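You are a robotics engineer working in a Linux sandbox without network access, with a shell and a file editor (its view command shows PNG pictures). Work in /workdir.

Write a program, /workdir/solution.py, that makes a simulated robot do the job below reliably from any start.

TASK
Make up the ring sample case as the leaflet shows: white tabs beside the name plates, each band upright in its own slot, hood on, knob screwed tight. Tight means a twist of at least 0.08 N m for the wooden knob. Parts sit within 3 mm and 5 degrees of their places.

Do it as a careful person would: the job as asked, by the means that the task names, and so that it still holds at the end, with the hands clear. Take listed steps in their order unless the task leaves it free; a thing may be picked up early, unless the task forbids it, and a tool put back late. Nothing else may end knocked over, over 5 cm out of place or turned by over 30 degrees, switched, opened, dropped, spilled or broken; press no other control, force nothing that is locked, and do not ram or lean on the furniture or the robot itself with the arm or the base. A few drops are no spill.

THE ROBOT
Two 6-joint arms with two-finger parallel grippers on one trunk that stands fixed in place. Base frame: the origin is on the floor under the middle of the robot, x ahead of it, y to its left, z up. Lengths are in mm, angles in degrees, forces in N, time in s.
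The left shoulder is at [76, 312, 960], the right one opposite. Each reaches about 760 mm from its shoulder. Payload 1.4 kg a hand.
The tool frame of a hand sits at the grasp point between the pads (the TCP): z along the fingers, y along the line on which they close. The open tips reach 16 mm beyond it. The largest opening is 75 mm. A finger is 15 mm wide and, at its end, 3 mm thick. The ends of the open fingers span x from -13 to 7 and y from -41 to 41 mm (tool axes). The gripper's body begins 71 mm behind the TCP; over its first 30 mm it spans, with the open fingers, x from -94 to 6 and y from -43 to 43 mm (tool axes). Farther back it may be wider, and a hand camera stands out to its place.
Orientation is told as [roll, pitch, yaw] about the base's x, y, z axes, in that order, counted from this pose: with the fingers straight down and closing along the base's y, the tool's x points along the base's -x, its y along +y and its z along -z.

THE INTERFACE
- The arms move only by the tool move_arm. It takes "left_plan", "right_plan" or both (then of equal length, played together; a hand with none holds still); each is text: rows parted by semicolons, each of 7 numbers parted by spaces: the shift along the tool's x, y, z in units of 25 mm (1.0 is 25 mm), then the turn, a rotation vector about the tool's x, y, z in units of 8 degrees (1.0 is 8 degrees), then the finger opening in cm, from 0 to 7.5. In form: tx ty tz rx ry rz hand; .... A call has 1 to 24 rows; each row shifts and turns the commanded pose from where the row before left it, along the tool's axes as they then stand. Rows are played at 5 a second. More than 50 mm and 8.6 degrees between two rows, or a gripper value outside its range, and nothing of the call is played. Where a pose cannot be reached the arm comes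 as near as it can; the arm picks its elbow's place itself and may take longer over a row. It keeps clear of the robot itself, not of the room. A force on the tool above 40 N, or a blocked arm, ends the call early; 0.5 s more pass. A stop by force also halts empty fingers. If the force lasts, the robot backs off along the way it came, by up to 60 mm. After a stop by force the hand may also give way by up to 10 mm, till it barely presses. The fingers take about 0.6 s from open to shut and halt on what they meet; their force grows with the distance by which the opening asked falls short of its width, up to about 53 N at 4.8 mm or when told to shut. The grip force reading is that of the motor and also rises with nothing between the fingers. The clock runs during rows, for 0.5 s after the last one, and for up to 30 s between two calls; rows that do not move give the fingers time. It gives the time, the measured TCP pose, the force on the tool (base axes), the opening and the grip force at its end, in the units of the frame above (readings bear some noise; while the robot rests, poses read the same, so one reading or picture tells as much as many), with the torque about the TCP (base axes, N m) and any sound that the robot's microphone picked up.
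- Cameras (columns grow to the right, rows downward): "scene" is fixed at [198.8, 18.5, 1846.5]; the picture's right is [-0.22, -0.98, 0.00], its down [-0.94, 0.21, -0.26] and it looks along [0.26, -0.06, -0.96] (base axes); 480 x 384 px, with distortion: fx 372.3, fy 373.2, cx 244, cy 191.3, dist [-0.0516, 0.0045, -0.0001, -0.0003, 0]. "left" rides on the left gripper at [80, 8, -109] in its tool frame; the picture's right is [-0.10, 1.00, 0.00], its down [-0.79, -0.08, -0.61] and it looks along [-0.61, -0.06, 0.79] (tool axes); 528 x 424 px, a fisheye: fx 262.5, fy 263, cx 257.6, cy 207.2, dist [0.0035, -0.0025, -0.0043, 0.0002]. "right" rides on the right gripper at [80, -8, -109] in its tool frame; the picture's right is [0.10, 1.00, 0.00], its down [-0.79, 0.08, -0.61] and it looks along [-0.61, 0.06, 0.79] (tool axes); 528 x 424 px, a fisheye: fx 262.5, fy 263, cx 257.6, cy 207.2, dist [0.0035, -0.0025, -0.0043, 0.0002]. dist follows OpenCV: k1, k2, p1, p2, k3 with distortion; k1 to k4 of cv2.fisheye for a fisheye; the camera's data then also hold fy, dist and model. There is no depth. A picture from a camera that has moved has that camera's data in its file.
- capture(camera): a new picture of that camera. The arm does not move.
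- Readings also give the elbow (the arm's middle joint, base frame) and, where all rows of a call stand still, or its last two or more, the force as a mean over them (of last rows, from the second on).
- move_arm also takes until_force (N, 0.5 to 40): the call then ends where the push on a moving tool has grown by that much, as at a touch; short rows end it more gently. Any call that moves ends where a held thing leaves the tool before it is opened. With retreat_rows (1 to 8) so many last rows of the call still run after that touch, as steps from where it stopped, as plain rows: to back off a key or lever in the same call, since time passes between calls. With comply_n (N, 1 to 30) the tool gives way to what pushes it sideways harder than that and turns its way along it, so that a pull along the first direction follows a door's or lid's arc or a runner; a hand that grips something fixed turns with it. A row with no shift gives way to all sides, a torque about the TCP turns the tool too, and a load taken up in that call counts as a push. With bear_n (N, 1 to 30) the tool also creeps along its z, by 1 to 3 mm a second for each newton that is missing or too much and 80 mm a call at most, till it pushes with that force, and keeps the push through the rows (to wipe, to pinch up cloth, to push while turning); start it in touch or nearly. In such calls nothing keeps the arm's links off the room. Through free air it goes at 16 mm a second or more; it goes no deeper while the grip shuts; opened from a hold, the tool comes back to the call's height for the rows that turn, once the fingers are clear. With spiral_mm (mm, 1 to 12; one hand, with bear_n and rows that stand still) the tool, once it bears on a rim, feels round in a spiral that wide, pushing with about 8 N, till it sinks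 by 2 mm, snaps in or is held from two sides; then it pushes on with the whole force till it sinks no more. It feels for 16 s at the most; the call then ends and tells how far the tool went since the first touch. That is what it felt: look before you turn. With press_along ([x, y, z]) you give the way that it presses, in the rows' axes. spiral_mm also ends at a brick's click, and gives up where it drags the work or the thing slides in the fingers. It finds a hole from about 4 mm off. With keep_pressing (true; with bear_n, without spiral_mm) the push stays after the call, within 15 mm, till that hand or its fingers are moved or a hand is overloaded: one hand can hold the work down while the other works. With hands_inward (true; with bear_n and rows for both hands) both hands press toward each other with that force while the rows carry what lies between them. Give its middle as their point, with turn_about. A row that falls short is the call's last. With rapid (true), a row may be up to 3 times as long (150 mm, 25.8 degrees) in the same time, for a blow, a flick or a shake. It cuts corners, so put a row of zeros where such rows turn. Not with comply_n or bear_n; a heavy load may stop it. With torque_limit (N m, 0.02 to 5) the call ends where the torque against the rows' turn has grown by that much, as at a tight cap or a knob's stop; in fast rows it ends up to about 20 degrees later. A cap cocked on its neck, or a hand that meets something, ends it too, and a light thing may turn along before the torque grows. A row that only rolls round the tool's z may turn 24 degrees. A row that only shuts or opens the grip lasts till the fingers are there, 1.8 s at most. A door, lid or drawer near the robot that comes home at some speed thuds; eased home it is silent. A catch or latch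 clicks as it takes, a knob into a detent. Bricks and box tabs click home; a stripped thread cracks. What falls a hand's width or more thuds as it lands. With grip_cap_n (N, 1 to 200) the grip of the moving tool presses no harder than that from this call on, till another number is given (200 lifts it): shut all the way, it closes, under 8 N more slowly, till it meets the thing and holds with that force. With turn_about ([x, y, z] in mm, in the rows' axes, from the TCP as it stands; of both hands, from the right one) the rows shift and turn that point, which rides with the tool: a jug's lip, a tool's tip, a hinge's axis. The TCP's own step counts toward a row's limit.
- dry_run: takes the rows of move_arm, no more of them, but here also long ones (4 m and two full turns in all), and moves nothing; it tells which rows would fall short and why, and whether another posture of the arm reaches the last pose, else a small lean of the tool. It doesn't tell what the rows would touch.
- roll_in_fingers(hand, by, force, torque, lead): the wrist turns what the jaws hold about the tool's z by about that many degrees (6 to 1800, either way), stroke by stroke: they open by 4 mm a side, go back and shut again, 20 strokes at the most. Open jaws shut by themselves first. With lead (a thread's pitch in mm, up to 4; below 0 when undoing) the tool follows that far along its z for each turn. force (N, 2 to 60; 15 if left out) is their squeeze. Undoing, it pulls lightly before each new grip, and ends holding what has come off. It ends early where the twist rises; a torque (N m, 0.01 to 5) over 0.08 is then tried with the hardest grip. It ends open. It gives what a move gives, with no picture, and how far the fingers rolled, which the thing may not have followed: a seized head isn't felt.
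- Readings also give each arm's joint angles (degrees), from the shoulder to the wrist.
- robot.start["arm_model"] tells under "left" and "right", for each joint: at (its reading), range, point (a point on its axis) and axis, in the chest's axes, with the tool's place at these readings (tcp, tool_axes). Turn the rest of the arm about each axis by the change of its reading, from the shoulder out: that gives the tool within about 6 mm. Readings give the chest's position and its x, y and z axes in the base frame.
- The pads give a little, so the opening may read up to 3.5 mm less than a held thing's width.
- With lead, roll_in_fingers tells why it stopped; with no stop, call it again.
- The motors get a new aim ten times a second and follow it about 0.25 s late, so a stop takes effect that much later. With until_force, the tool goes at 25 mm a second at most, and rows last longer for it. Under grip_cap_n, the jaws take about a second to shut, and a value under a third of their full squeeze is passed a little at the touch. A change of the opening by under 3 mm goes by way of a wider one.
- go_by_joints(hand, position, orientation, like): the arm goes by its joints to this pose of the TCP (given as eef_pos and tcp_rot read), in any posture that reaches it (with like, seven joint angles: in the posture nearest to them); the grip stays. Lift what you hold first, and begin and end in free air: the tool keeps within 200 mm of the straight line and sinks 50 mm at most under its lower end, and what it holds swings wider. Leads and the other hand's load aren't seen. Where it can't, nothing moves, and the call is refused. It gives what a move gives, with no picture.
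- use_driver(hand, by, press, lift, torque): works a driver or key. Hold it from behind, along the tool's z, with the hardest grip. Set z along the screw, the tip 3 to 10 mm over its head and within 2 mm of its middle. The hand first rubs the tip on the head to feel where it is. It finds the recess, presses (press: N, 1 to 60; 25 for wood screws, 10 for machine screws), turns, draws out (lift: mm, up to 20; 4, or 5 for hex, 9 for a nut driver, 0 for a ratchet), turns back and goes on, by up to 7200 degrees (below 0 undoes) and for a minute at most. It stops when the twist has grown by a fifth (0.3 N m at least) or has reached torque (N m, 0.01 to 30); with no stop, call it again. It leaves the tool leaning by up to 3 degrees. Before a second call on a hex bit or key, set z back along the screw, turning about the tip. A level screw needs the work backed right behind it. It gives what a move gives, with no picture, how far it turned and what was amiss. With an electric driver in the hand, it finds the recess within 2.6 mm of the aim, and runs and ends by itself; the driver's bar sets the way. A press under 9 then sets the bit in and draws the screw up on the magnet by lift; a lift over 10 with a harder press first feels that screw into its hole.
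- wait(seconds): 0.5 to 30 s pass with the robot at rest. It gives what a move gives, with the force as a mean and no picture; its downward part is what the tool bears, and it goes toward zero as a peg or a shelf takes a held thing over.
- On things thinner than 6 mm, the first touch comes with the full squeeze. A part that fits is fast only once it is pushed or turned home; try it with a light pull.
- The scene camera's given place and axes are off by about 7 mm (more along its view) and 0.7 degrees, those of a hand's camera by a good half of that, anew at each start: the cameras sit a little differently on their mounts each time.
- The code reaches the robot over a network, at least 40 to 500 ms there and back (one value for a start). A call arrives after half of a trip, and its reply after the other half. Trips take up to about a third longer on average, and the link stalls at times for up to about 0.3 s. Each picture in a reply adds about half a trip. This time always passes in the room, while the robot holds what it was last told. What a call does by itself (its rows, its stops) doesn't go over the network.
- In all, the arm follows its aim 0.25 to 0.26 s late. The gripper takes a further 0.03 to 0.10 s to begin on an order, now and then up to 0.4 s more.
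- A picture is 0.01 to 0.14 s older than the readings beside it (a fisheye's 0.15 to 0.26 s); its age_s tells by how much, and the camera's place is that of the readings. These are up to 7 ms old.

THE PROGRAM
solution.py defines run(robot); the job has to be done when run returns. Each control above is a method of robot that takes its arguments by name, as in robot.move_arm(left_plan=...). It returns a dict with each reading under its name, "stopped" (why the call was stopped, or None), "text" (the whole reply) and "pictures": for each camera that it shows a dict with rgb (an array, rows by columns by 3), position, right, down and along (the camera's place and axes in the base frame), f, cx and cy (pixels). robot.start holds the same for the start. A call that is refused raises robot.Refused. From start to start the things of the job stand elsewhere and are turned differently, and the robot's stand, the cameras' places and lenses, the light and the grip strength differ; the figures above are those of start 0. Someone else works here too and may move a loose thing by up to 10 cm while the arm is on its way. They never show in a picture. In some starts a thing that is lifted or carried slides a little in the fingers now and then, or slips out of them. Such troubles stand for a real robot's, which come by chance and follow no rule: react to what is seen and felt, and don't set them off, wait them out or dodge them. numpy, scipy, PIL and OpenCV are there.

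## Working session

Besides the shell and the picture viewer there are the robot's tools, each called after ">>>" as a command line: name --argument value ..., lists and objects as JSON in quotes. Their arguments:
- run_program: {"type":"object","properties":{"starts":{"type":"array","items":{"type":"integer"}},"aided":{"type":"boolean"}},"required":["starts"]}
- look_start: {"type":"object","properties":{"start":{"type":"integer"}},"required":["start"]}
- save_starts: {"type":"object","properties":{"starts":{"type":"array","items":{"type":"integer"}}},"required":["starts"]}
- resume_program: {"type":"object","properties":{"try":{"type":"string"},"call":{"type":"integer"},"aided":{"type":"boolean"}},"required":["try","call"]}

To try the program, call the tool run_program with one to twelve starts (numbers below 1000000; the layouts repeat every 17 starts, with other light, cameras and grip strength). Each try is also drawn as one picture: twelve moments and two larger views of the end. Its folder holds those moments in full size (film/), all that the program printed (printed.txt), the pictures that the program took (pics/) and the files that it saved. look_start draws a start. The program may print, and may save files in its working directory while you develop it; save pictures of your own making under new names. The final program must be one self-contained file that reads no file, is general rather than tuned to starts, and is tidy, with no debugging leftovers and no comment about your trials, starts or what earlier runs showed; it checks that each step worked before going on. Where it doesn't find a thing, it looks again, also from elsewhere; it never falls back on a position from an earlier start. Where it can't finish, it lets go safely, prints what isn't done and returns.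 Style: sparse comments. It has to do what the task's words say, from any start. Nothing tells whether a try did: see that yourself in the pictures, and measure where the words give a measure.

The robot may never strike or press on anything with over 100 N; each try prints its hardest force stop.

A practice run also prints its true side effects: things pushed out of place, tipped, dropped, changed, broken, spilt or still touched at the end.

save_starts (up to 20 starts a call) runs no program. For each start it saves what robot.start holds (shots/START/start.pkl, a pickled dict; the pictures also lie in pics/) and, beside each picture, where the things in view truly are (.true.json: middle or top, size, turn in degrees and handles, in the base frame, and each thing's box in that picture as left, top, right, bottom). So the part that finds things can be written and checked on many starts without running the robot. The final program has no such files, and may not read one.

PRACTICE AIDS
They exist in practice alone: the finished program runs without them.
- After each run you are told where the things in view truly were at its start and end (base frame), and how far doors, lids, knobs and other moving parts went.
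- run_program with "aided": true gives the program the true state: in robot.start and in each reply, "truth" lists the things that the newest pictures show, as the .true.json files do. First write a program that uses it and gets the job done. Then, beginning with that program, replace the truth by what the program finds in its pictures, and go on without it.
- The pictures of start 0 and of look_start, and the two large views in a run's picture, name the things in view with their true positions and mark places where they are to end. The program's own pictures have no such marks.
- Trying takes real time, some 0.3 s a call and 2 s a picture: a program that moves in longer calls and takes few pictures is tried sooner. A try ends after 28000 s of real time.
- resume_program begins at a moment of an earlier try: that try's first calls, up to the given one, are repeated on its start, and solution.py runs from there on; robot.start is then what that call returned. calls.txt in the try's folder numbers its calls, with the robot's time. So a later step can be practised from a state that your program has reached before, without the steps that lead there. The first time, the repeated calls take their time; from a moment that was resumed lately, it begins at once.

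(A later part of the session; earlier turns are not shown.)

```bash
cd /workdir && cat src/parts.py src/world.py src/arm.py
```

```text
# ------------------------------------------------------------------- parts
# A part's frame has z up as the part stands in the case, and y across its thin side.
# The case's x runs from the plate slots along the pockets.

ROWS = {"white": 47.5, "yellow": 0.0, "rose": -47.5}
VELVET = {"white": "green", "yellow": "red", "rose": "blue"}
BAND_WIDTH = {"wide": 8.0, "medium": 5.5, "narrow": 3.0}
BAND_SLOT = {"wide": 40.0, "medium": 0.0, "narrow": -40.0}
POCKET_X, PLATE_X, FLOOR, DECK, COLLAR, THREAD = 19.3, -65.55, 12.0, 20.0, 48.5, 6.0
RACK_SLOTS = [(x, y) for x in (-58, 0, 58) for y in (-42, 0, 42)]
STRIP_SLOTS = (-48, 0, 48)

CASE = Shape(Block((-90, -75, FLOOR), (90, 75, DECK), "deck",
                   [(POCKET_X - 61.2, POCKET_X + 61.2, y - 16, y + 16, FLOOR, "walnut", "deck") for y in ROWS.values()]
                   + [(PLATE_X - 15.7, PLATE_X + 15.7, y - 2.6, y + 2.6, FLOOR, "slot", "slot") for y in ROWS.values()]),
             Block((-100, -86, 0), (100, 86, FLOOR), "walnut"))
RACK = Shape(Block((-82, -56, 0), (82, 56, 14), "rack"))
STRIP = Shape(Block((-72, -16, 0), (72, 16, 14), "strip"))
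HOOD = Shape(Block((-93, -78, 0), (93, 78, 45.3), "glass"), Round([(10, 46.5), (10, COLLAR)], "brass"),
             Round([(3, COLLAR), (3, 57)], "brass"))
KNOB = Shape(Round([(8, 8), (13, 11.5), (13, 21.3), (12.2, 23), (10.3, 24)], "knob"), Round([(7.8, 0), (7.8, 8)], "knob"))


def bar_shape(colour):
    slots = [(BAND_SLOT[size] - width / 2 - 0.5, BAND_SLOT[size] + width / 2 + 0.5, -11.2, 11.2, 10, "hollow", "hollow")
             for size, width in BAND_WIDTH.items()]
    return Shape(Block((-60, -15, 0), (60, 15, 20), colour, [(-58.3, -47.8, -11.3, 11.3, 19.99, "tab", "tab")] + slots))


def plate_shape(metal):
    return Shape(Block((-15, -2, 0), (15, 2, 28), metal))


def band_shape(metal, width):
    return Shape(Round([(9.8, -width / 2), (10.5, -width / 5), (10.5, width / 5), (9.8, width / 2)], metal, rx(90)))


class Kind:
    """How one kind of part is handled.

    grips: (tool pose in the part, width, room for the fingers, cost); twins: the turns that leave the part
    as it is; rim: how deep it enters its seat; lean: the tilt that it bears on the way in; force: the squeeze.
    """

    def __init__(self, grips, twins, rim, lean, force):
        self.grips, self.widths, self.margins, self.costs = (np.array(column) for column in zip(*grips))
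        self.twins = np.array([pose(R=R) for R in twins])
        self.rim, self.lean, self.force = rim, lean, force


def grips(point, beyond, width, frames, pitches, cost=0.0):
    """Grips whose tips pass the point by about `beyond`, closing along the y of one of the frames."""
    return [(pose(point, frame @ ry(pitch) @ DOWN) @ pose([-0.5, 0, beyond - short - TIP]), width, 24, cost + short)
            for frame in frames for pitch in pitches for short in (0, 2, 4)]


def shallow_grips(point, depth, width, margin, frames, cost):
    """Grips whose tips dip by `depth` below the point, with the part that dips centred on it."""
    outline = np.vstack([np.linspace(a, b, 30) for a, b in zip(FINGER_OUTLINE[:4], FINGER_OUTLINE[1:])]) * [1, 0, 1]
    result = []
    for pitch in range(-50, 41, 5):
        x, _, z = ry(pitch) @ DOWN @ outline.T
        dipped = x[z < z.min() + depth]
        tool = pose([-(dipped.min() + dipped.max()) / 2, 0, -z.min() - depth], ry(pitch) @ DOWN)
        result += [(pose(point, frame) @ tool, width, margin, cost) for frame in frames]
    return result


ACROSS, LENGTHWISE = (rz(0), rz(180)), (rz(90), rz(270))
BAR_KIND = Kind([grip for x in (-40, -20, 0, 20, 40) for grip in grips([x, 0, 10], 0, 30, ACROSS, range(-50, 41, 5), x * x / 150)]
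                + shallow_grips([52.25, 0, 20], 6.5, 15.5, 5.5, LENGTHWISE, 120), [rz(0)], 8, 4, 25)
PLATE_KIND = Kind(grips([0, 0, 14], 1, 4, ACROSS, range(-50, 41, 5))
                  + grips([0, 0, 14], 1, 30, LENGTHWISE, range(-50, 41, 5), 30), [rz(0)], 8, 10, 20)
HOOD_KIND = Kind(grips([0, 0, COLLAR], -0.7, 6, [rz(a) for a in range(0, 360, 15)], range(-40, 21, 5)), ACROSS, 8, 2, 200)
KNOB_KIND = Kind(grips([0, 0, 16.5], 8, 26, [rz(0)], range(-50, 41, 5)), [rz(a) for a in range(0, 360, 10)], 2.5, 2, 14)


def band_kind(width):
    return Kind(grips([0, 0, 0], 0.5, width, [rz(0)], [0]) + grips([0, 0, 0], 1.5, 21, [rz(90)], range(-50, 41, 5), 40),
                [frame @ ry(a) for frame in ACROSS for a in range(0, 360, 6)], 9.5, 13, 15)


# ------------------------------------------------------------- world model

def adjoint(T):
    """Turns a small twist in the frame T into one in the base frame."""
    R = T[:3, :3]
    return np.block([[R, np.radians(np.cross(T[:3, 3], R.T).T)], [np.zeros((3, 3)), R]])


def planar(shift, turn):
    return np.array([shift, shift, 0, 0, 0, turn], float)


class Body:
    """A thing whose pose is estimated relative to what carries it: the table, another body or a hand."""

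    def __init__(self, world, name, shape):
        self.world, self.name, self.shape = world, name, shape
        self.block = world.add(np.zeros(6))
        self.parent = self.rest = None
        world.bodies.append(self)

    def put(self, parent, rest, sigma):
        self.parent, self.rest = parent, rest
        self.world.fade(self.block, 0, sigma)

    def forget(self):
        self.parent = self.rest = None

    def loosen(self, sigma):
        self.world.P[self.block, self.block] += np.diag(np.square(sigma))

    @property
    def known(self):
        return self.rest is not None and (self.parent is None or self.parent.known)

    @property
    def carriers(self):
        """The body itself and the bodies under it, down to the one on the table."""
        return [self] + (self.parent.carriers if isinstance(self.parent, Body) else [])

    @property
    def local(self):
        return self.rest @ twist(self.world.x[self.block])

    @property
    def pose(self):
        return self.parent.pose @ self.local if self.parent else self.local

    @property
    def middle(self):
        return apply(self.pose, self.shape.middle)

    def sensitivity(self):
        S = self.parent.sensitivity() if self.parent else np.zeros((6, len(self.world.x)))
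        S[:, self.block] = adjoint(self.pose)
        return S


class World:
    """A Kalman filter over the arms' calibration and the poses of all things, fed by edges in pictures."""

    def __init__(self):
        self.x, self.P = np.zeros(0), np.zeros((0, 0))
        self.bodies = []

    def add(self, sigma):
        block = slice(len(self.x), len(self.x) + len(sigma))
        self.x, self.P = np.pad(self.x, (0, len(sigma))), np.pad(self.P, (0, len(sigma)))
        self.fade(block, 0, sigma)
        return block

    def fade(self, block, keep, sigma):
        self.x[block] *= keep
        self.P.T[:, block] *= keep
        self.P[:, block] *= keep
        self.P[block, block] += np.diag((1 - np.square(keep)) * np.square(sigma))

    def scene(self, camera, without=()):
        return [(body.shape, inv(camera) @ body.pose) for body in self.bodies if body.known and body not in without]

    def _solve(self, prior, H, g):
        P = np.linalg.solve(np.eye(len(prior)) + self.P @ H, self.P)
        self.x = prior + P @ (g + H @ (self.x - prior))
        return (P + P.T) / 2

    def _offset(self, arm, body):
        """The gradient of the body's twist in the camera's frame."""
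        return adjoint(inv(arm.camera)) @ (body.sensitivity() - arm.sensitivity())

    def spread(self, arm, body):
        """The angle, in radians, by which the body's outline may be off as the camera sees it."""
        G, middle = self._offset(arm, body), apply(inv(arm.camera), body.middle)
        swing = np.cross(middle, G[:3].T + np.radians(np.cross(G[3:].T, middle))).T / (middle @ middle)
        G = np.vstack([swing, np.radians(G[3:]) * 0.7 * body.shape.radius / np.linalg.norm(middle)])
        return np.sqrt(np.linalg.eigvalsh(G @ self.P @ G.T)[-1])

    def sighted(self, arm, body, T):
        """Take in that the body appears at T; false if the uncertainty is too small to explain that."""
        point = apply(T, body.shape.middle)
        ray, S = point - arm.camera[:3, 3], body.sensitivity() - arm.sensitivity()
        shift = S[:3] + np.radians(np.cross(S[3:].T, point)).T
        G = np.vstack([shift[:2] - np.outer(ray[:2] / ray[2], shift[2]), S[5]])
        miss = np.append((point - body.middle)[:2], rotvec(T[:3, :3] @ body.pose[:3, :3].T)[2])
        weight = np.linalg.inv(G @ self.P @ G.T + np.diag([16, 16, 25]))
        if miss @ weight @ miss > 14:
            return False
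        gain = self.P @ G.T @ weight
        self.x, self.P = self.x + gain @ miss, self.P - gain @ G @ self.P
        return True

    def save(self):
        return self.x.copy(), self.P.copy(), [(body.parent, body.rest) for body in self.bodies]

    def restore(self, saved):
        self.x, self.P = saved[0].copy(), saved[1].copy()
        for body, place in zip(self.bodies, saved[2]):
            body.parent, body.rest = place

    def fit(self, arm, picture, bodies):
        """Bring the bodies' edges onto the picture's; tells for each how well it fits, if enough of it shows."""
        prior = self.x.copy()
        widest = {body: np.clip(2.5 * picture.focal[0] * self.spread(arm, body) + 3, 5, 22) for body in bodies}
        for share in (1, 0.55, 0.3, 0) if max(widest.values()) > 10 else (1, 0.5, 0):
            camera = arm.camera
            scene = self.scene(camera)
            reach = {body: max(3, round(share * widest[body])) for body in bodies}
            matches = {body: [Matches(picture, solid, inv(camera) @ body.pose, scene, reach[body])
                              for solid in body.shape.solids] for body in bodies}
            offsets = {body: self._offset(arm, body) for body in bodies}
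            for tightness in (0.8, 0.55, 0.4, 0.3):
                H, g, camera = np.zeros_like(self.P), np.zeros_like(self.x), arm.camera
                for body in bodies:
                    T, G, scale = inv(camera) @ body.pose, offsets[body], tightness * reach[body]
                    for match in matches[body]:
                        miss, weight, P, J = match.residuals(T, scale)
                        J = np.hstack([J, np.radians(np.cross(P, J))])
                        weighted = J.T * weight / (match.variance * max(1, scale))
                        H += G.T @ (weighted @ J) @ G
                        g += G.T @ (weighted @ miss)
                covariance = self._solve(prior, H, g)
        self.P = covariance
        return {body: self._agreement(matches[body], inv(arm.camera) @ body.pose) for body in bodies
                if sum(len(match.points) for match in matches[body]) > 5 + 0.3 * body.shape.radius}

    @staticmethod
    def _agreement(matches, T):
        """The share of edge points that found their edge, along the direction in which it is least."""
        found, sought = 1.2 * np.eye(2), 2 * np.eye(2)
        for match in matches:
            _, weight, _, J = match.residuals(T, 1.5)
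            J = J[:, :2] / np.linalg.norm(J[:, :2], axis=1, keepdims=True)
            found += J.T * weight @ J
            sought += J.T * match.trust @ J
        return np.linalg.eigvals(np.linalg.solve(sought, found)).real.min()


# -------------------------------------------------------------------- arms

BACKLASH = np.array([0.18, 0.08, 0.02, 0.05, 0.09, 0.06])
SLACK = np.array([0.6, 0.6, 0.6, 0.15, 0.15, 0.1])
WOBBLE = np.array([0.12, 0.06, 0.04, 0.06, 0.06, 0.06])
JOINT_GAIN = np.array([0, 0.011, 0.006, -0.008, -0.005, 0])
MID_POSTURE = np.array([0, 45, 80, 55, 0, 0])
STIFFNESS = np.array([1.4, 1.4, 1.4, 0.175, 0.175, 0.175])
REST_SHARE = np.array([0.6, 0.3, 0.3, 0.4, 0.4, 0.4])
PULSE_SCATTER = np.array([0.15, 0.1, 0.12, 0.08, 0.06, 0.06])
WRIST_DELAY = np.array([0, 0, 0, 0.6, 0.6, 0.6])
JOINT_SETS = np.array([[k >> j & 1 for j in range(6)] for k in range(1, 64)], float)


class Mishap(Exception):
    """A step went wrong in a way that another try may put right."""


def jacobian(side, q):
    T, points, axes = chain(side, q)
    return np.vstack([np.radians(np.cross(axes, T[:3, 3] - points).T), axes.T])


def difference(A, B):
    """Shift and turn, in base axes, that lead from B to A."""
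    return np.append(A[:3, 3] - B[:3, 3], rotvec(A[:3, :3] @ B[:3, :3].T))


def friction(side, q):
    """The middle and the half width of the band by which a joint's aim may lead without moving it."""
    T, points, axes = chain(side, q)
    centres = np.vstack([(points[1:4] + points[2:5]) / 2, points[4], apply(T, [-35, 0, -100])])
    weights = np.outer([1.4, 1.0, 0.5, 0.4, 0.7], [0, 0, -9.81e-3])
    load = np.array([np.cross(centres - points[j], weights)[max(j - 1, 0):].sum(0) @ axes[j] for j in range(6)])
    return load * [0, -0.02, -0.055, 0, -0.5, 0], [0.25, 0.1, 0.1, 0.5, 0.6, 0.55] + abs(load) * [0, 0.125, 0.15, 0.6, 0.6, 0]


class Arm:
    """One arm: its readings, the estimate of its true pose, and moves that allow for its joints' friction."""

    known = True

    def __init__(self, robot, world, side):
        self.robot, self.world, self.side = robot, world, side
        self.offsets = world.add([1.5, 0.8, 0.8, 2, 2.5, 2.5])
        self.gains = world.add([0.003, 0.005, 0.005, 0.005, 0.005, 0.001])
        self.base = world.add([3, 3, 2, 0.25, 0.25, 0])
        self.flange = world.add([1.5, 1.5, 1.5, 0.4, 0.4, 0.4])
        self.slack = world.add(SLACK)
        self.wobble = world.add(WOBBLE)
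        self.mount = CAMERA_MOUNT[side]
        self.gain = np.ones(3)
        self.q, self.lag, self.stiction = None, np.zeros(6), np.zeros((3, 6))
        self.read(robot.start)
        self.aim, self.opening = self.q.copy(), 75.0
        self.held, self.held_width = None, 0.0

    def read(self, reply):
        joints = (np.delete(reply[self.side + "_joint angles"], 2) - JOINT_ZERO) * JOINT_SIGN[self.side]
        tool = pose(reply[self.side + "_eef_pos"], from_rpy(reply[self.side + "_tcp_rot"]))
        J = jacobian(self.side, joints)
        noise = np.diag([9, 9, 9, 1.5, 1.5, 1.5])
        q = joints + J.T @ np.linalg.solve(J @ J.T + noise, difference(tool, forward(self.side, joints)))
        if self.q is not None:
            moved, strain = np.abs(q - self.q), q - self.aim
            floating = np.clip(self.lag - (q - self.q), -BACKLASH, BACKLASH) * np.where(moved > 0.1, 0.5, 1)
            self.lag = np.where(np.abs(strain) > 0.07, BACKLASH * np.sign(strain), floating)
            self.world.fade(self.slack, 0.97 * np.exp(-moved.sum() / 60), SLACK)
            self.world.fade(self.wobble, 0.9 * np.exp(-(moved / 0.2) ** 2), WOBBLE)
        self.q, self.reply, self.gap = q, reply, reply[self.side + "_finger_gap"]

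    def _frames(self):
        x = self.world.x
        base = pose(SHOULDER[self.side]) @ twist(x[self.base]) @ pose(-SHOULDER[self.side])
        return base, twist(x[self.flange] + x[self.slack]), x[self.offsets], JOINT_GAIN + x[self.gains]

    def pose_at(self, q):
        base, flange, offsets, gains = self._frames()
        return base @ forward(self.side, q + offsets + gains * (q - MID_POSTURE)) @ flange

    def solve(self, T):
        base, flange, offsets, gains = self._frames()
        q, lean = inverse(self.side, inv(base) @ T @ inv(flange))
        return (q - offsets + gains * MID_POSTURE) / (1 + gains), lean

    def within_reach(self, T, pivot=None):
        """The pose, leaned outward about the pivot or the fingertips as far as the arm's length demands."""
        pivot = apply(T, [0, 0, TIP]) if pivot is None else pivot
        axis, angle = np.cross(pivot - SHOULDER[self.side], UP), 0
        for _ in range(25):
            leaned = about(pivot, rot(axis, angle)) @ T
            last, angle = angle, np.clip(angle + 0.7 * self.solve(leaned)[1], 0, 55)
            if abs(angle - last) < 0.01:
                break
        return leaned

    def joints_for(self, T):
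        return np.clip(self.solve(self.within_reach(T))[0], Q_MIN, Q_MAX)

    @property
    def links(self):
        return self.q + self.lag + self.world.x[self.wobble]

    @property
    def pose(self):
        return self.pose_at(self.links)

    @property
    def camera(self):
        return self.pose @ self.mount

    def sensitivity(self):
        S = np.zeros((6, len(self.world.x)))
        _, points, axes = chain(self.side, self.q + self.world.x[self.offsets])
        S[:, self.offsets] = S[:, self.wobble] = np.vstack([np.radians(np.cross(points, axes).T), axes.T])
        S[:, self.gains] = S[:, self.offsets] * (self.q - MID_POSTURE)
        S[:, self.base] = adjoint(pose(SHOULDER[self.side]))
        S[:, self.flange] = S[:, self.slack] = adjoint(self.pose)
        return S

    def capture(self):
        picture = Picture(self.robot.capture(camera=self.side)["pictures"][self.side])
        picture.gap = self.gap
        return picture

    def prepare(self, picture):
        mask_gripper(picture, self.mount)
        gain = table_gain(picture, self.camera)
        self.gain = self.gain if gain is None else gain
        picture.rgb = picture.rgb * self.gain.astype(np.float32)
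        return picture

    def rows(self, aims):
        poses = [forward(self.side, aim) for aim in [self.aim] + aims]
        steps = [inv(a) @ b for a, b in zip(poses, poses[1:])]
        rows = [(*step[:3, 3] / 25, *rotvec(step[:3, :3]) / 8, self.opening / 10) for step in steps]
        return {self.side + "_plan": ";".join(" ".join("%.5f" % value for value in row) for row in rows)}

    def clears_body(self, T):
        """Ask the robot whether the hand can come down to a pose without meeting the robot itself."""
        aims = [*np.linspace(self.aim, self.joints_for(shifted(T, [120, 0, 100])), 6)[1:]]
        aims += [self.joints_for(raised(T, height)) for height in (36, 18, 0)]
        text = self.robot.dry_run(**self.rows(aims))["text"]
        return "robot's body" not in text or not any(row in text.split("(")[0] for row in "678")

    def play(self, aims, **options):
        """Send joint aims as rows; false if the robot ended them early."""
        aims = [aim for a, b in zip([self.aim] + aims, aims) for aim in self.between(a, b, 49)]
        for first in range(0, len(aims), 24):
            rows, self.aim = self.rows(aims[first:first + 24]), aims[first:first + 24][-1]
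            self.read(self.robot.move_arm(**rows, **options))
            ended = self.reply["stopped"] or "out of reach" in self.reply["text"] or "bear_n" in options
            if ended:
                self.aim = self.q.copy()
            if self.held and self.gap < 0.4 * self.held_width:
                raise Mishap("the %s slipped out of the fingers" % self.held.name)
            if ended:
                return False
        return True

    def resync(self):
        """Rows are relative and the robot's aim creeps away from ours; this sets it anew."""
        T = forward(self.side, self.aim)
        try:
            self.read(self.robot.go_by_joints(hand=self.side, position=T[:3, 3].tolist(), like=self.reply[self.side + "_joint angles"],
                                              orientation=to_rpy(T[:3, :3]).tolist()))
        except self.robot.Refused:
            pass

    def between(self, start, end, stride=40.0):
        """Joint aims from start to end, at most `stride` mm and a row's turn apart."""
        count = 1
        while True:
            aims = [start + (end - start) * k / count for k in range(count + 1)]
            poses = [forward(self.side, aim) for aim in aims]
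            steps = np.array([difference(a, b) for a, b in zip(poses, poses[1:])])
            worst = max(np.linalg.norm(steps[:, :3], axis=1).max() / stride, np.linalg.norm(steps[:, 3:], axis=1).max() / 8.4)
            if worst <= 1:
                return aims[1:]
            count = max(count + 1, int(count * worst))

    def leading(self, posture, sense, share=1.0):
        """The aim that leads the joints through their backlash and a share of their friction band."""
        middle, band = friction(self.side, posture)
        return posture + middle + sense * (BACKLASH + share * band)

    def drive(self, postures, stride=40.0, push=0.0, **options):
        """Go through the postures, bearing down with `push` N more than the arm's own weight needs."""
        aims, q = [], self.links
        for posture in postures:
            sense = np.clip((posture - q) / 0.08, -1, 1)
            bearing = -push * np.degrees(jacobian(self.side, posture)[2]) / 1000 / STIFFNESS
            start = self.leading(q, sense)
            aims += ([] if aims else [start]) + self.between(start, self.leading(posture, sense) + bearing, stride)
            q = posture
        aims[1:-1] = [aim + WRIST_DELAY * (following - aim) for aim, following in zip(aims[1:], aims[2:])]
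        return self.play(aims + aims[-1:] * 3 + ([] if push else [self.leading(q, sense, REST_SHARE)]), **options)

    def glide(self, target, step=8.0, **options):
        """Go straight to a pose nearby."""
        start, move = self.pose, difference(self.within_reach(target), self.pose)
        count = int(max(np.linalg.norm(move[:3]) / step, np.linalg.norm(move[3:]) / 5)) + 1
        poses = [pose(start[:3, 3] + t * move[:3], from_rotvec(t * move[3:]) @ start[:3, :3])
                 for t in np.arange(1, count + 1) / count]
        return self.drive([self.joints_for(T) for T in poses], **options)

    def relax(self):
        self.play([self.q + friction(self.side, self.q)[0]])

    def nudge(self, step):
        """Turn joints by fractions of a degree, with one short pulse that just overcomes their friction."""
        start, band = self.links, friction(self.side, self.q)[1]
        sense = (np.sign(step) * (np.abs(step) > 0.02)).astype(int)
        kick = sense * (0.1 + self.stiction[sense, range(6)]) + step / 0.55
        peak = np.where(sense, self.leading(start, sense, 1.45) + kick, self.aim)
        before, after = (np.where(sense, self.leading(q, sense, REST_SHARE), self.aim) for q in (start, start + step))
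        done = self.play([before, peak, after])
        short = sense * (start + step - self.links)
        self.stiction[sense, range(6)] += 0.8 * short + 0.08 * (short > 0.75 * np.abs(step))
        self.stiction = np.clip(self.stiction, -0.6 * band - 0.2, 0.5 * band + 0.3)
        return done

    def settle(self, target, tolerance, tries=8):
        """Trim the tool's pose till its miss, in the target's axes, is within the tolerances."""
        target = self.within_reach(target)
        axes = np.kron(np.eye(2), target[:3, :3].T) / np.array(tolerance, float)[:, None]
        for _ in range(tries):
            miss = axes @ difference(target, self.pose)
            if np.abs(miss).max() < 1:
                return True
            J = (axes @ jacobian(self.side, self.q)) * JOINT_SETS[:, None]
            effect = np.sum(J ** 2, axis=1)
            H = J.transpose(0, 2, 1) @ J + (0.004 * effect + 0.02)[:, None] * np.eye(6)
            steps = np.linalg.solve(H, (miss @ J)[..., None])[..., 0]
            step = steps[np.argmin(effect @ PULSE_SCATTER ** 2 - np.sum(steps * (miss @ J), axis=1))]
            if not (self.nudge(step) if np.abs(step).max() < 1 else self.drive([self.links + step], stride=10)):
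                return False
        return np.abs(axes @ difference(target, self.pose)).max() < 2

    def fingers(self, opening, **options):
        self.opening = opening
        return self.play([self.aim] * 2, **options)
```

```bash
cd /workdir && cat src/find.py src/bench.py src/plan.py
```

```text
# ---------------------------------------------------------- finding things

def likeness(rgb, standard):
    """How much colours look like the standard ones, from 0 to 1."""
    hue = tint(standard)
    strength = np.linalg.norm(hue, axis=-1)
    off = tint(rgb) - hue
    along = np.sum(off * hue, -1) / strength
    across = np.sum(off ** 2, -1) - along ** 2
    light = np.log((rgb.sum(-1) + 20) / (standard.sum(-1) + 20)) + 0.15
    distance = (along / (0.01 + 0.3 * strength)) ** 2 + across / (0.009 + 0.11 * strength) ** 2 + (light / 0.65) ** 2
    return 1 / (1 + distance ** 2)


def search(picture, camera, scene, shape, stances, span, on_table=True):
    """The best match, as (score, pose), of a shape in one of the stances moved level by up to `span` mm."""
    step = np.clip(shape.radius / 20, 1.5, 4.0)
    half, play = int(shape.radius / step + 7), 8
    count = int(span / step) + half + play
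    x, y = np.meshgrid(*[step * np.arange(-count, count + 1)] * 2, indexing="ij")
    cells = apply(stances[0], shape.middle) + np.stack([x, y, 0 * x], -1)
    rays = apply(inv(camera), cells)
    rays /= np.linalg.norm(rays, axis=2, keepdims=True)
    pixels = picture.project(rays)
    rgb, seen = picture.sample(pixels, cv2.GaussianBlur(picture.rgb, (0, 0), 0.8)), picture.sees(pixels)
    known = cast(scene, rays.reshape(-1, 3), through_glass=False)[1].reshape(x.shape)
    explained = likeness(rgb, PALETTE[known])
    vacant = known == 0 if on_table else 1 - 0.8 * explained ** 2

    @cache
    def evidence(paint):
        like = likeness(rgb, PALETTE[paint]) * vacant if paint else explained
        return np.float32((1.7 * like - 0.7) * seen)

    def match(T, i, j):
        paint = cast([(shape, inv(camera) @ T)], rays[i - half:i + half + 1, j - half:j + half + 1].reshape(-1, 3),
                     through_glass=False)[1].reshape(2 * half + 1, -1)
        away = ndimage.distance_transform_cdt(paint == 0)
        paint[(away == 1) | (away > 3) | (paint == PAINT["hollow"])] = -1
        score, total, reach = 0, 0, half + play
        for k, cover in zip(*np.unique(paint[paint >= 0], return_counts=True)):
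            around = evidence(k)[i - reach:i + reach + 1, j - reach:j + reach + 1]
            score = score + cv2.matchTemplate(around, np.float32(paint == k), cv2.TM_CCORR) * cover ** -0.65
            total += cover ** 0.35
        shift = step * (np.array(np.unravel_index(score.argmax(), score.shape)) - play)
        return score.max() / total, shifted(T, np.append(shift, 0))

    own = evidence(PAINT[shape.colour]) - 0.5 * ~seen
    size = np.sqrt(np.prod(np.sort(shape.hi - shape.lo)[1:])) / step / 3
    blobs = ndimage.gaussian_filter(own, size) - 0.7 * ndimage.gaussian_filter(own, 2.2 * size)
    blobs[np.hypot(x, y) > span] = -np.inf
    tops = np.argwhere(np.isfinite(blobs) & (blobs == ndimage.maximum_filter(blobs, play)))
    tops = tops[np.argsort(-blobs[tuple(tops.T)])[:3]]
    return max((match(shifted(T, (cells[i, j] - apply(T, shape.middle)) * [1, 1, 0]), i, j)
                for i, j in tops for T in stances), key=lambda found: found[0])


def colours_on(picture, scene, shape, T, colour):
    """The picture's colours where a shape, posed in the camera's frame, should show the given one."""
    pixels = picture.project(apply(T, shape.vertices))
    lo, hi = np.clip(pixels.min(0), 0, None), np.clip(pixels.max(0), 0, [picture.width, picture.height])
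    grid = np.stack(np.meshgrid(*(np.arange(a, b) for a, b in zip(lo, hi))), -1).reshape(-1, 2)
    grid = grid[picture.sees(grid)]
    rays = picture.rays(grid)
    distance, paint, _ = cast([(shape, T)], rays)
    k = np.flatnonzero(paint == PAINT[colour])
    return picture.sample(grid[k[cast(scene, rays[k])[0] > distance[k] - 0.5]])


# ------------------------------------------------------------------- bench

AGREES = 0.27
GROUND_STEP = 8.0
GROUND = np.stack(np.meshgrid(np.arange(120, 960, GROUND_STEP), np.arange(-640, 640, GROUND_STEP), TABLE, indexing="ij"), -1)[:, :, 0]


class Part(Body):
    """A body with a seat in another one."""

    def __init__(self, name, shape, kind, holder, seat):
        super().__init__(holder.world, name, shape)
        self.kind, self.holder, self.seat = kind, holder, seat

    @staticmethod
    def play(rest, slide):
        """The uncertainty of a part that lies so in the hand: it slides and turns along the pads, hardly across."""
        along = 1 - rest[1, :3] ** 2
        return slide * np.append(0.15 + 0.85 * along, 2.5 - 2.2 * along)


class Store:
    """The rack or the strip, with the evidence on which part stands in which slot."""

    def __init__(self, body, parts, slots):
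        self.body, self.parts, self.slots = body, parts, slots
        self.misfit, self.looks = np.zeros((len(parts), len(slots))), np.zeros(len(slots))
        self.taken = set()

    def study(self, picture, camera):
        metals = {part.shape.colour: tint(PALETTE[PAINT[part.shape.colour]]) for part in self.parts}
        stand = inv(camera) @ self.body.pose
        for j, slot in enumerate(self.slots):
            patches = [colours_on(picture, [(self.body.shape, stand)], part.shape, stand @ slot, part.shape.colour)
                       for part in self.parts]
            outline = picture.project(apply(stand @ slot, self.parts[0].shape.vertices))
            if min(map(len, patches)) < 20 or not picture.sees(outline).all():
                continue
            self.looks[j] += 1
            rgb = min(patches, key=len)
            hue = np.median(tint(rgb[rgb[:, 0] >= np.percentile(rgb[:, 0], 65)]), 0)
            for i, (part, rgb) in enumerate(zip(self.parts, patches)):
                metallic = np.clip(np.maximum((rgb[:, 0] - 55) / 30, (tint(rgb)[:, 0] - 0.01) / 0.1), 0, 1)
                self.misfit[i, j] += 20 * np.linalg.norm((hue - metals[part.shape.colour]) * [1, 3, 1])
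                self.misfit[i, j] -= np.sum(metallic - 0.55) / max(map(len, patches))

    def assign(self):
        for part, j in zip(self.parts, optimize.linear_sum_assignment(self.misfit)[1]):
            if part not in self.taken:
                part.put(self.body, self.slots[j], [0.5, 0.5, 0.3, 1, 0, 1])

    def felt(self, part, width):
        """Take in the width that the fingers found where the part was thought to stand."""
        j = [slot is part.rest for slot in self.slots].index(True)
        self.misfit[:, j] += [3 * (abs(other.kind.widths[0] - width) > 1.25) for other in self.parts]
        self.assign()


class Bench:
    """What is known of the things on the table, and the looks that keep it up to date."""

    def __init__(self):
        self.world = world = World()
        self.case, self.rack, self.strip = Body(world, "base", CASE), Body(world, "rack", RACK), Body(world, "strip", STRIP)
        self.bars = {metal: Part(VELVET[metal] + " bar", bar_shape(VELVET[metal]), BAR_KIND, self.case, pose([POCKET_X, y, FLOOR]))
                     for metal, y in ROWS.items()}
        self.plates = [Part(metal + " gold plate", plate_shape(metal), PLATE_KIND, self.case, pose([PLATE_X, y, FLOOR]))
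                       for metal, y in ROWS.items()]
        self.bands = [Part("%s %s gold band" % (size, metal), band_shape(metal, width), band_kind(width), self.bars[metal],
                           pose([BAND_SLOT[size], 0, 21], rz(90)))
                      for metal in ("rose", "yellow", "white") for size, width in BAND_WIDTH.items()]
        self.hood = Part("hood", HOOD, HOOD_KIND, self.case, pose([0, 0, FLOOR]))
        self.knob = Part("knob", KNOB, KNOB_KIND, self.hood, pose([0, 0, COLLAR + THREAD]))
        self.large = [self.case, self.rack, *self.bars.values(), self.hood, self.strip, self.knob]
        self.bare = np.zeros(GROUND.shape[:2], bool)
        self.stores = [Store(self.strip, self.plates, [pose([x, 0, 6]) for x in STRIP_SLOTS]),
                       Store(self.rack, self.bands, [pose([x, y, 16]) for x, y in RACK_SLOTS])]

    def fit(self, arm, picture, bodies):
        """Fit the bodies, leaving out those that are not where they were thought to be; tells how each agrees."""
        verdict, bodies = {}, list(bodies)
        while bodies:
            saved = self.world.save()
            fits = self.world.fit(arm, picture, bodies)
            verdict.update(fits)
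            worst = min(fits.values(), default=1)
            if worst >= AGREES:
                break
            self.world.restore(saved)
            bodies = [body for body in bodies if fits.get(body, 1) > min(AGREES, worst + 0.05)]
        return verdict

    def look(self, arm, *focus):
        """Take a picture and update what it shows; gives the picture and the bodies that it confirms."""
        picture = arm.prepare(arm.capture())
        eye = arm.camera[:3, 3]
        centre, span = (eye + arm.pose[:3, 3]) / 2, 0.8 * (eye[2] - TABLE) + 30
        bodies = [body for body in self.large if body.known and body.parent in (None, self.case)
                  and np.linalg.norm((body.middle - centre)[:2]) < span + body.shape.radius]
        bodies = list(dict.fromkeys(bodies + [carrier for body in focus for carrier in body.carriers]))
        loose = [body for body in bodies if body.parent is None]
        for body in loose:
            body.loosen(planar(0.3, 0.15))
            if self.world.spread(arm, body) * np.linalg.norm(body.middle - eye) > 6:
                score, T = self.search(arm, picture, body, [body.pose @ pose(R=rz(turn)) for turn in (-8, -4, 0, 4, 8)], 70)
                if score > 0.3:
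                    self.world.sighted(arm, body, T)
        verdict = self.fit(arm, picture, bodies)
        for body in loose:
            if verdict.get(body, 1) < AGREES and self.seek(arm, picture, body, body.middle, 130):
                verdict = self.fit(arm, picture, bodies)
        return picture, {body for body in verdict if verdict[body] >= AGREES}

    def search(self, arm, picture, body, stances, span, **options):
        others = self.world.scene(arm.camera, [other for other in self.world.bodies if body in other.carriers])
        return search(picture, arm.camera, others, body.shape, stances, span, **options)

    def colours(self, arm, picture, body, colour):
        return colours_on(picture, self.world.scene(arm.camera), body.shape, inv(arm.camera) @ body.pose, colour)

    def shows_tab(self, arm, picture, bar):
        rgb = self.colours(arm, picture, bar, "tab")
        return np.sum(rgb.min(1) > 75) > 0.5 * len(rgb) + 5

    def seek(self, arm, picture, body, around, span):
        """Search the picture for a thing that stands on the table, and take it in if its edges fit there."""
        world = self.world
        tabbed = body in self.bars.values()
        lopsided = tabbed or body is self.case
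        first = heading(body.pose) if body.known else -90
        turns = [0] if body is self.knob else range(-90, 270 if lopsided else 90, 10)
        score, T = self.search(arm, picture, body, [pose([*around[:2], TABLE], rz(first + turn)) for turn in turns], span)
        if score < 0.22:
            return False
        before, trials = world.save(), []
        for stance in (T, T @ pose(R=rz(180)))[:1 + lopsided]:
            body.put(None, stance, planar(60, 30))
            world.sighted(arm, body, stance)
            agreement = world.fit(arm, picture, [body]).get(body, 0)
            trials.append((agreement * (not tabbed or self.shows_tab(arm, picture, body)), world.save()))
            world.restore(before)
        agreement, after = max(trials, key=lambda trial: trial[0])
        self.last = score, [float(round(t[0], 2)) for t in trials], T[:2, 3]
        if agreement < 0.35 or score + agreement < 0.8:
            return False
        world.restore(after)
        return True

    def scan(self, arm):
        """Look from high up for the things not yet found, and note where the table is bare."""
        picture, _ = self.look(arm)
        for body in self.large:
            if not body.known:
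                self.seek(arm, picture, body, arm.pose[:3, 3] + [80, 0, 0], 380)
        P = apply(inv(arm.camera), GROUND)
        distance, pixels = np.linalg.norm(P, axis=2), picture.project(P)
        rgb, seen = picture.sample(pixels), picture.sees(pixels) & (distance < 640)
        covered = np.isfinite(cast(self.world.scene(arm.camera), (P / distance[..., None]).reshape(-1, 3), False)[0])
        self.bare |= seen & ((likeness(rgb, PALETTE[0]) > 0.4) | covered.reshape(seen.shape))


# ---------------------------------------------------------------- planning
# Points on the hand, in tool axes, with the room that each needs; a finger's y counts from its pad.

FINGER_POINTS = np.array([[-3, 0, 16.8, 0], [-3, 2.5, 16.8, 0], [7.9, 0, 12.5, 0], [7.9, 2.5, 12.5, 0], [-10, 2, 9, 0],
                          [-17, 3, 1, 0], [8, 4, 0, 0], [-25, 3, -8, 1], [-33, 3, -16, 1], [-41, 3, -25, 2],
                          [-49, 3, -33, 3], [8, 7, -15, 1], [8, 14, -33, 2], [8, 23, -52, 4], [-70, 10, -50, 5],
                          [-92, 15, -68, 6]], float)
HAND_POINTS = np.vstack([FINGER_POINTS, FINGER_POINTS * [1, -1, 1, 1], [[80, 0, -112, 30], [-44, 0, -166, 55]],
                         [[x, y, z, 8] for x in (-94, 6) for y in (-43, 43) for z in (-71, -101)]])
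HAND_SIDES = np.repeat([0.5, -0.5, 0], [len(FINGER_POINTS), len(FINGER_POINTS), 10])
HAND_BALLS = np.vstack([np.insert(corners((-74, -48, -71), (-4, 48, -20)), 3, 15, 1), np.insert(corners((-74, -48, -54), (-4, 48, -37)), 3, 15, 1),
                        [[89, 0, -112, 16], [-44, 0, -166, 42]]])
ROBOT_BOXES = np.array([[(-100, -400, 800), (162, 400, 847)], [(0, 255, 800), (108, 345, 1000)], [(0, -345, 800), (108, -255, 1000)]])


def box_distance(points, lo, hi):
    outside = np.maximum(lo - points, points - hi)
    return np.linalg.norm(np.maximum(outside, 0), axis=-1) + np.minimum(outside.max(-1), 0)


def carried(poses, points):
    return points @ np.swapaxes(poses[..., :3, :3], -1, -2) + poses[..., None, :3, 3]


def body_clearance(tools):
    """How far the hand stays from the robot's own shelf and arm bases."""
    balls = carried(tools, HAND_BALLS[:, :3])
    return (np.min([box_distance(balls, *box) for box in ROBOT_BOXES], 0) - HAND_BALLS[:, 3]).min(-1)


class Room:
    """The things that a hand has to keep clear of."""

    def __init__(self, bench, without=None):
        self.boxes = [(body.pose, solid) for body in bench.world.bodies if body.known and without not in body.carriers
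                      for solid in body.shape.solids]
        self.bare = ndimage.binary_opening(ndimage.binary_closing(bench.bare), iterations=2)
        self.back = np.where(self.bare, GROUND[..., 0], 500).max(0)

    def distance(self, points, table=True):
        """How far points are from everything; behind the bare table, the leaflet may rise."""
        x, y, z = np.moveaxis(points, -1, 0)
        nearest = (z - TABLE - 2 * (x - 12 - np.interp(y, GROUND[0, :, 1], self.back))) / 2.2
        if table:
            nearest = np.minimum(nearest, z - TABLE)
        for T, box in self.boxes:
            near = box_distance(points, *np.percentile(apply(T, box.vertices), [0, 100], axis=0)) < 50
            nearest[near] = np.minimum(nearest[near], box_distance(apply(inv(T), points[near]), box.lo, box.hi))
        return nearest

    def clearance(self, tools, openings):
        points = HAND_POINTS[:, :3] + (np.asarray(openings)[..., None] * HAND_SIDES)[..., None] * [0, 1, 0]
        return (self.distance(carried(tools, points)) - HAND_POINTS[:, 3]).min(-1)

    def opening(self, tool, width, margins):
        """The widest of the openings that leaves the fingers room."""
        openings = np.minimum(width + np.array(margins), 75)
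        return float(openings[np.argmax(np.minimum(self.clearance(raised(tool, 2), openings), 2))])

    def spots(self, shape, stance, near, count):
        """Poses on the bare table with room around them, the nearest to a point first."""
        cells = GROUND[::2, ::2][ndimage.binary_erosion(self.bare, iterations=4)[::2, ::2]]
        cells = cells[self.distance(cells + 10 * UP, table=False) > 28]
        cells = cells[np.argsort(np.linalg.norm(cells - near, axis=1))[:400]]
        outline = np.stack(np.meshgrid(*np.linspace(shape.lo, shape.hi, 5).T), -1).reshape(-1, 3)
        stance = shifted(stance, -np.append(apply(stance, shape.middle)[:2], apply(stance, shape.vertices)[:, 2].min()))
        poses = np.array([pose(cell, rz(turn)) @ stance for cell in cells for turn in range(0, 360, 20)])
        points = carried(poses, outline)
        index = np.moveaxis((points - GROUND[0, 0])[..., :2] / GROUND_STEP, -1, 0)
        inside = ndimage.map_coordinates(ndimage.distance_transform_edt(self.bare) * GROUND_STEP, index, order=1)
        return poses[np.minimum(self.distance(points, table=False), inside - 10).min(1) > 14][:count]

    def path(self, arm, target):
        """Postures that lead to the target, lifted as far as the things on the way demand."""
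        start, end = arm.links, arm.joints_for(target)
        a, b = arm.pose[:3, 3], arm.pose_at(end)[:3, 3]
        count = int(max(np.linalg.norm(b - a) / 34, np.abs(end - start).max() / 14)) + 2
        shares = np.linspace(0, 1, count)
        line = [pose(a + t * (b - a), arm.pose_at(start + t * (end - start))[:3, :3]) for t in shares]

        def gap(T):
            T = arm.within_reach(T)
            gaps = [self.clearance(T, arm.gap if arm.held else arm.opening), body_clearance(T)]
            if arm.held:
                shape = arm.held.shape
                outline = np.stack(np.meshgrid(*np.linspace(shape.lo, shape.hi, 6).T), -1)
                gaps.append(self.distance(apply(T @ arm.held.local, outline)).min())
            return min(gaps)

        wanted = np.minimum(16, 1 + np.minimum(shares, 1 - shares) * count * 14)
        lifts = [next((h for h in range(0, 160, 10) if gap(raised(T, h)) >= need), 160) for T, need in zip(line, wanted)]
        lifts = ndimage.maximum_filter1d(lifts, 3)
        line = [raised(T, h) for T, h in zip(line, lifts)][0 if lifts[0] else 1:] + ([target] if lifts[-1] else [])
        return [arm.joints_for(T) for T in line]


def effort(arm, room, tools, widths, most_lean):
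    """How awkward tool poses are for the arm; infinite where they are out of reach or blocked."""
    q, lean = arm.solve(tools)
    tilt = np.degrees(np.arccos(np.clip(-tools[..., 2, 2], -1, 1)))
    cost = (0.15 * tilt + 2 * np.maximum(tilt - 38, 0) + 1.5 * np.maximum(np.abs(q[..., 5]) - 100, 0)
            + np.maximum(lean + 6, 0) + 60 * (np.maximum(lean, 0) / most_lean) ** 2)
    able = (lean < most_lean) & (tilt < 70) & (np.abs(q[..., 5]) < Q_MAX[5] - 1) & (q > Q_MIN).all(-1) & (q[..., 2] < 160)
    gap = np.minimum(body_clearance(tools[able]), body_clearance(pose(32 * UP) @ tools[able]))
    cost[able] += np.where(gap < -14, np.inf, 3 * np.maximum(14 - gap, 0))
    if room:
        gap = room.clearance(tools[able], np.broadcast_to(widths, able.shape)[able] + 8)
        cost[able] += np.where(gap < 0, np.inf, 12 * np.maximum(1.5 - gap, 0))
    return np.where(able, cost, np.inf)


def grip_efforts(arm, room, kind, T, most_lean):
    """For each grip of a part at T, the least effort over the part's twins, and the twin that gives it."""
    cost = effort(arm, room, T @ kind.twins @ kind.grips[:, None], kind.widths[:, None], most_lean)
    return cost.min(1), kind.twins[cost.argmin(1)]


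Move = namedtuple("Move", "cost arm grip width margin stop")


def plan_move(bench, arms, part):
    """The easiest way to take the part to its seat, or else to a stop on the table where it can be gripped anew."""
    room, kind, goal = Room(bench, part), part.kind, part.holder.pose @ part.seat
    picks = {arm: grip_efforts(arm, room, kind, part.pose, min(kind.lean + 3, 9)) for arm in arms}
    seats = {arm: grip_efforts(arm, room, kind, goal, kind.lean) for arm in arms}

    def easiest(costs, stops=None):
        ranked = sorted(((costs[arm][k], arm, k) for arm in arms for k in np.flatnonzero(np.isfinite(costs[arm]))),
                        key=lambda option: option[0])
        for cost, arm, k in ranked[:90:3]:
            grip = picks[arm][1][k] @ kind.grips[k]
            tools = part.pose @ grip, (stops[arm][k] if stops else goal @ seats[arm][1][k]) @ kind.grips[k]
            if all(body_clearance(tool) > 25 or arm.clears_body(tool) for tool in tools):
                return Move(cost, arm, grip, kind.widths[k], kind.margins[k], stops[arm][k] if stops else None)
        return Move(np.inf, *[None] * 5)

    move = easiest({arm: picks[arm][0] + seats[arm][0] + 3 * kind.costs for arm in arms})
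    if move.cost < 150 or part not in bench.large:
        return move
    spots = room.spots(part.shape, np.eye(4), (part.middle + [360, 0, TABLE]) / 2, 900)[::5]
    if not len(spots):
        return move
    stays = {arm: np.array([grip_efforts(arm, None, kind, spot, 1)[0] for spot in spots]) for arm in arms}
    onward = np.min([(stays[arm] + seats[arm][0] + 3 * kind.costs).min(1) for arm in arms], 0)
    legs = {arm: 140 + picks[arm][0] + kind.costs + stays[arm] + onward[:, None] for arm in arms}
    detour = easiest({arm: legs[arm].min(0) for arm in arms}, {arm: spots[legs[arm].argmin(0)] for arm in arms})
    return min(move, detour, key=lambda option: option.cost)
```

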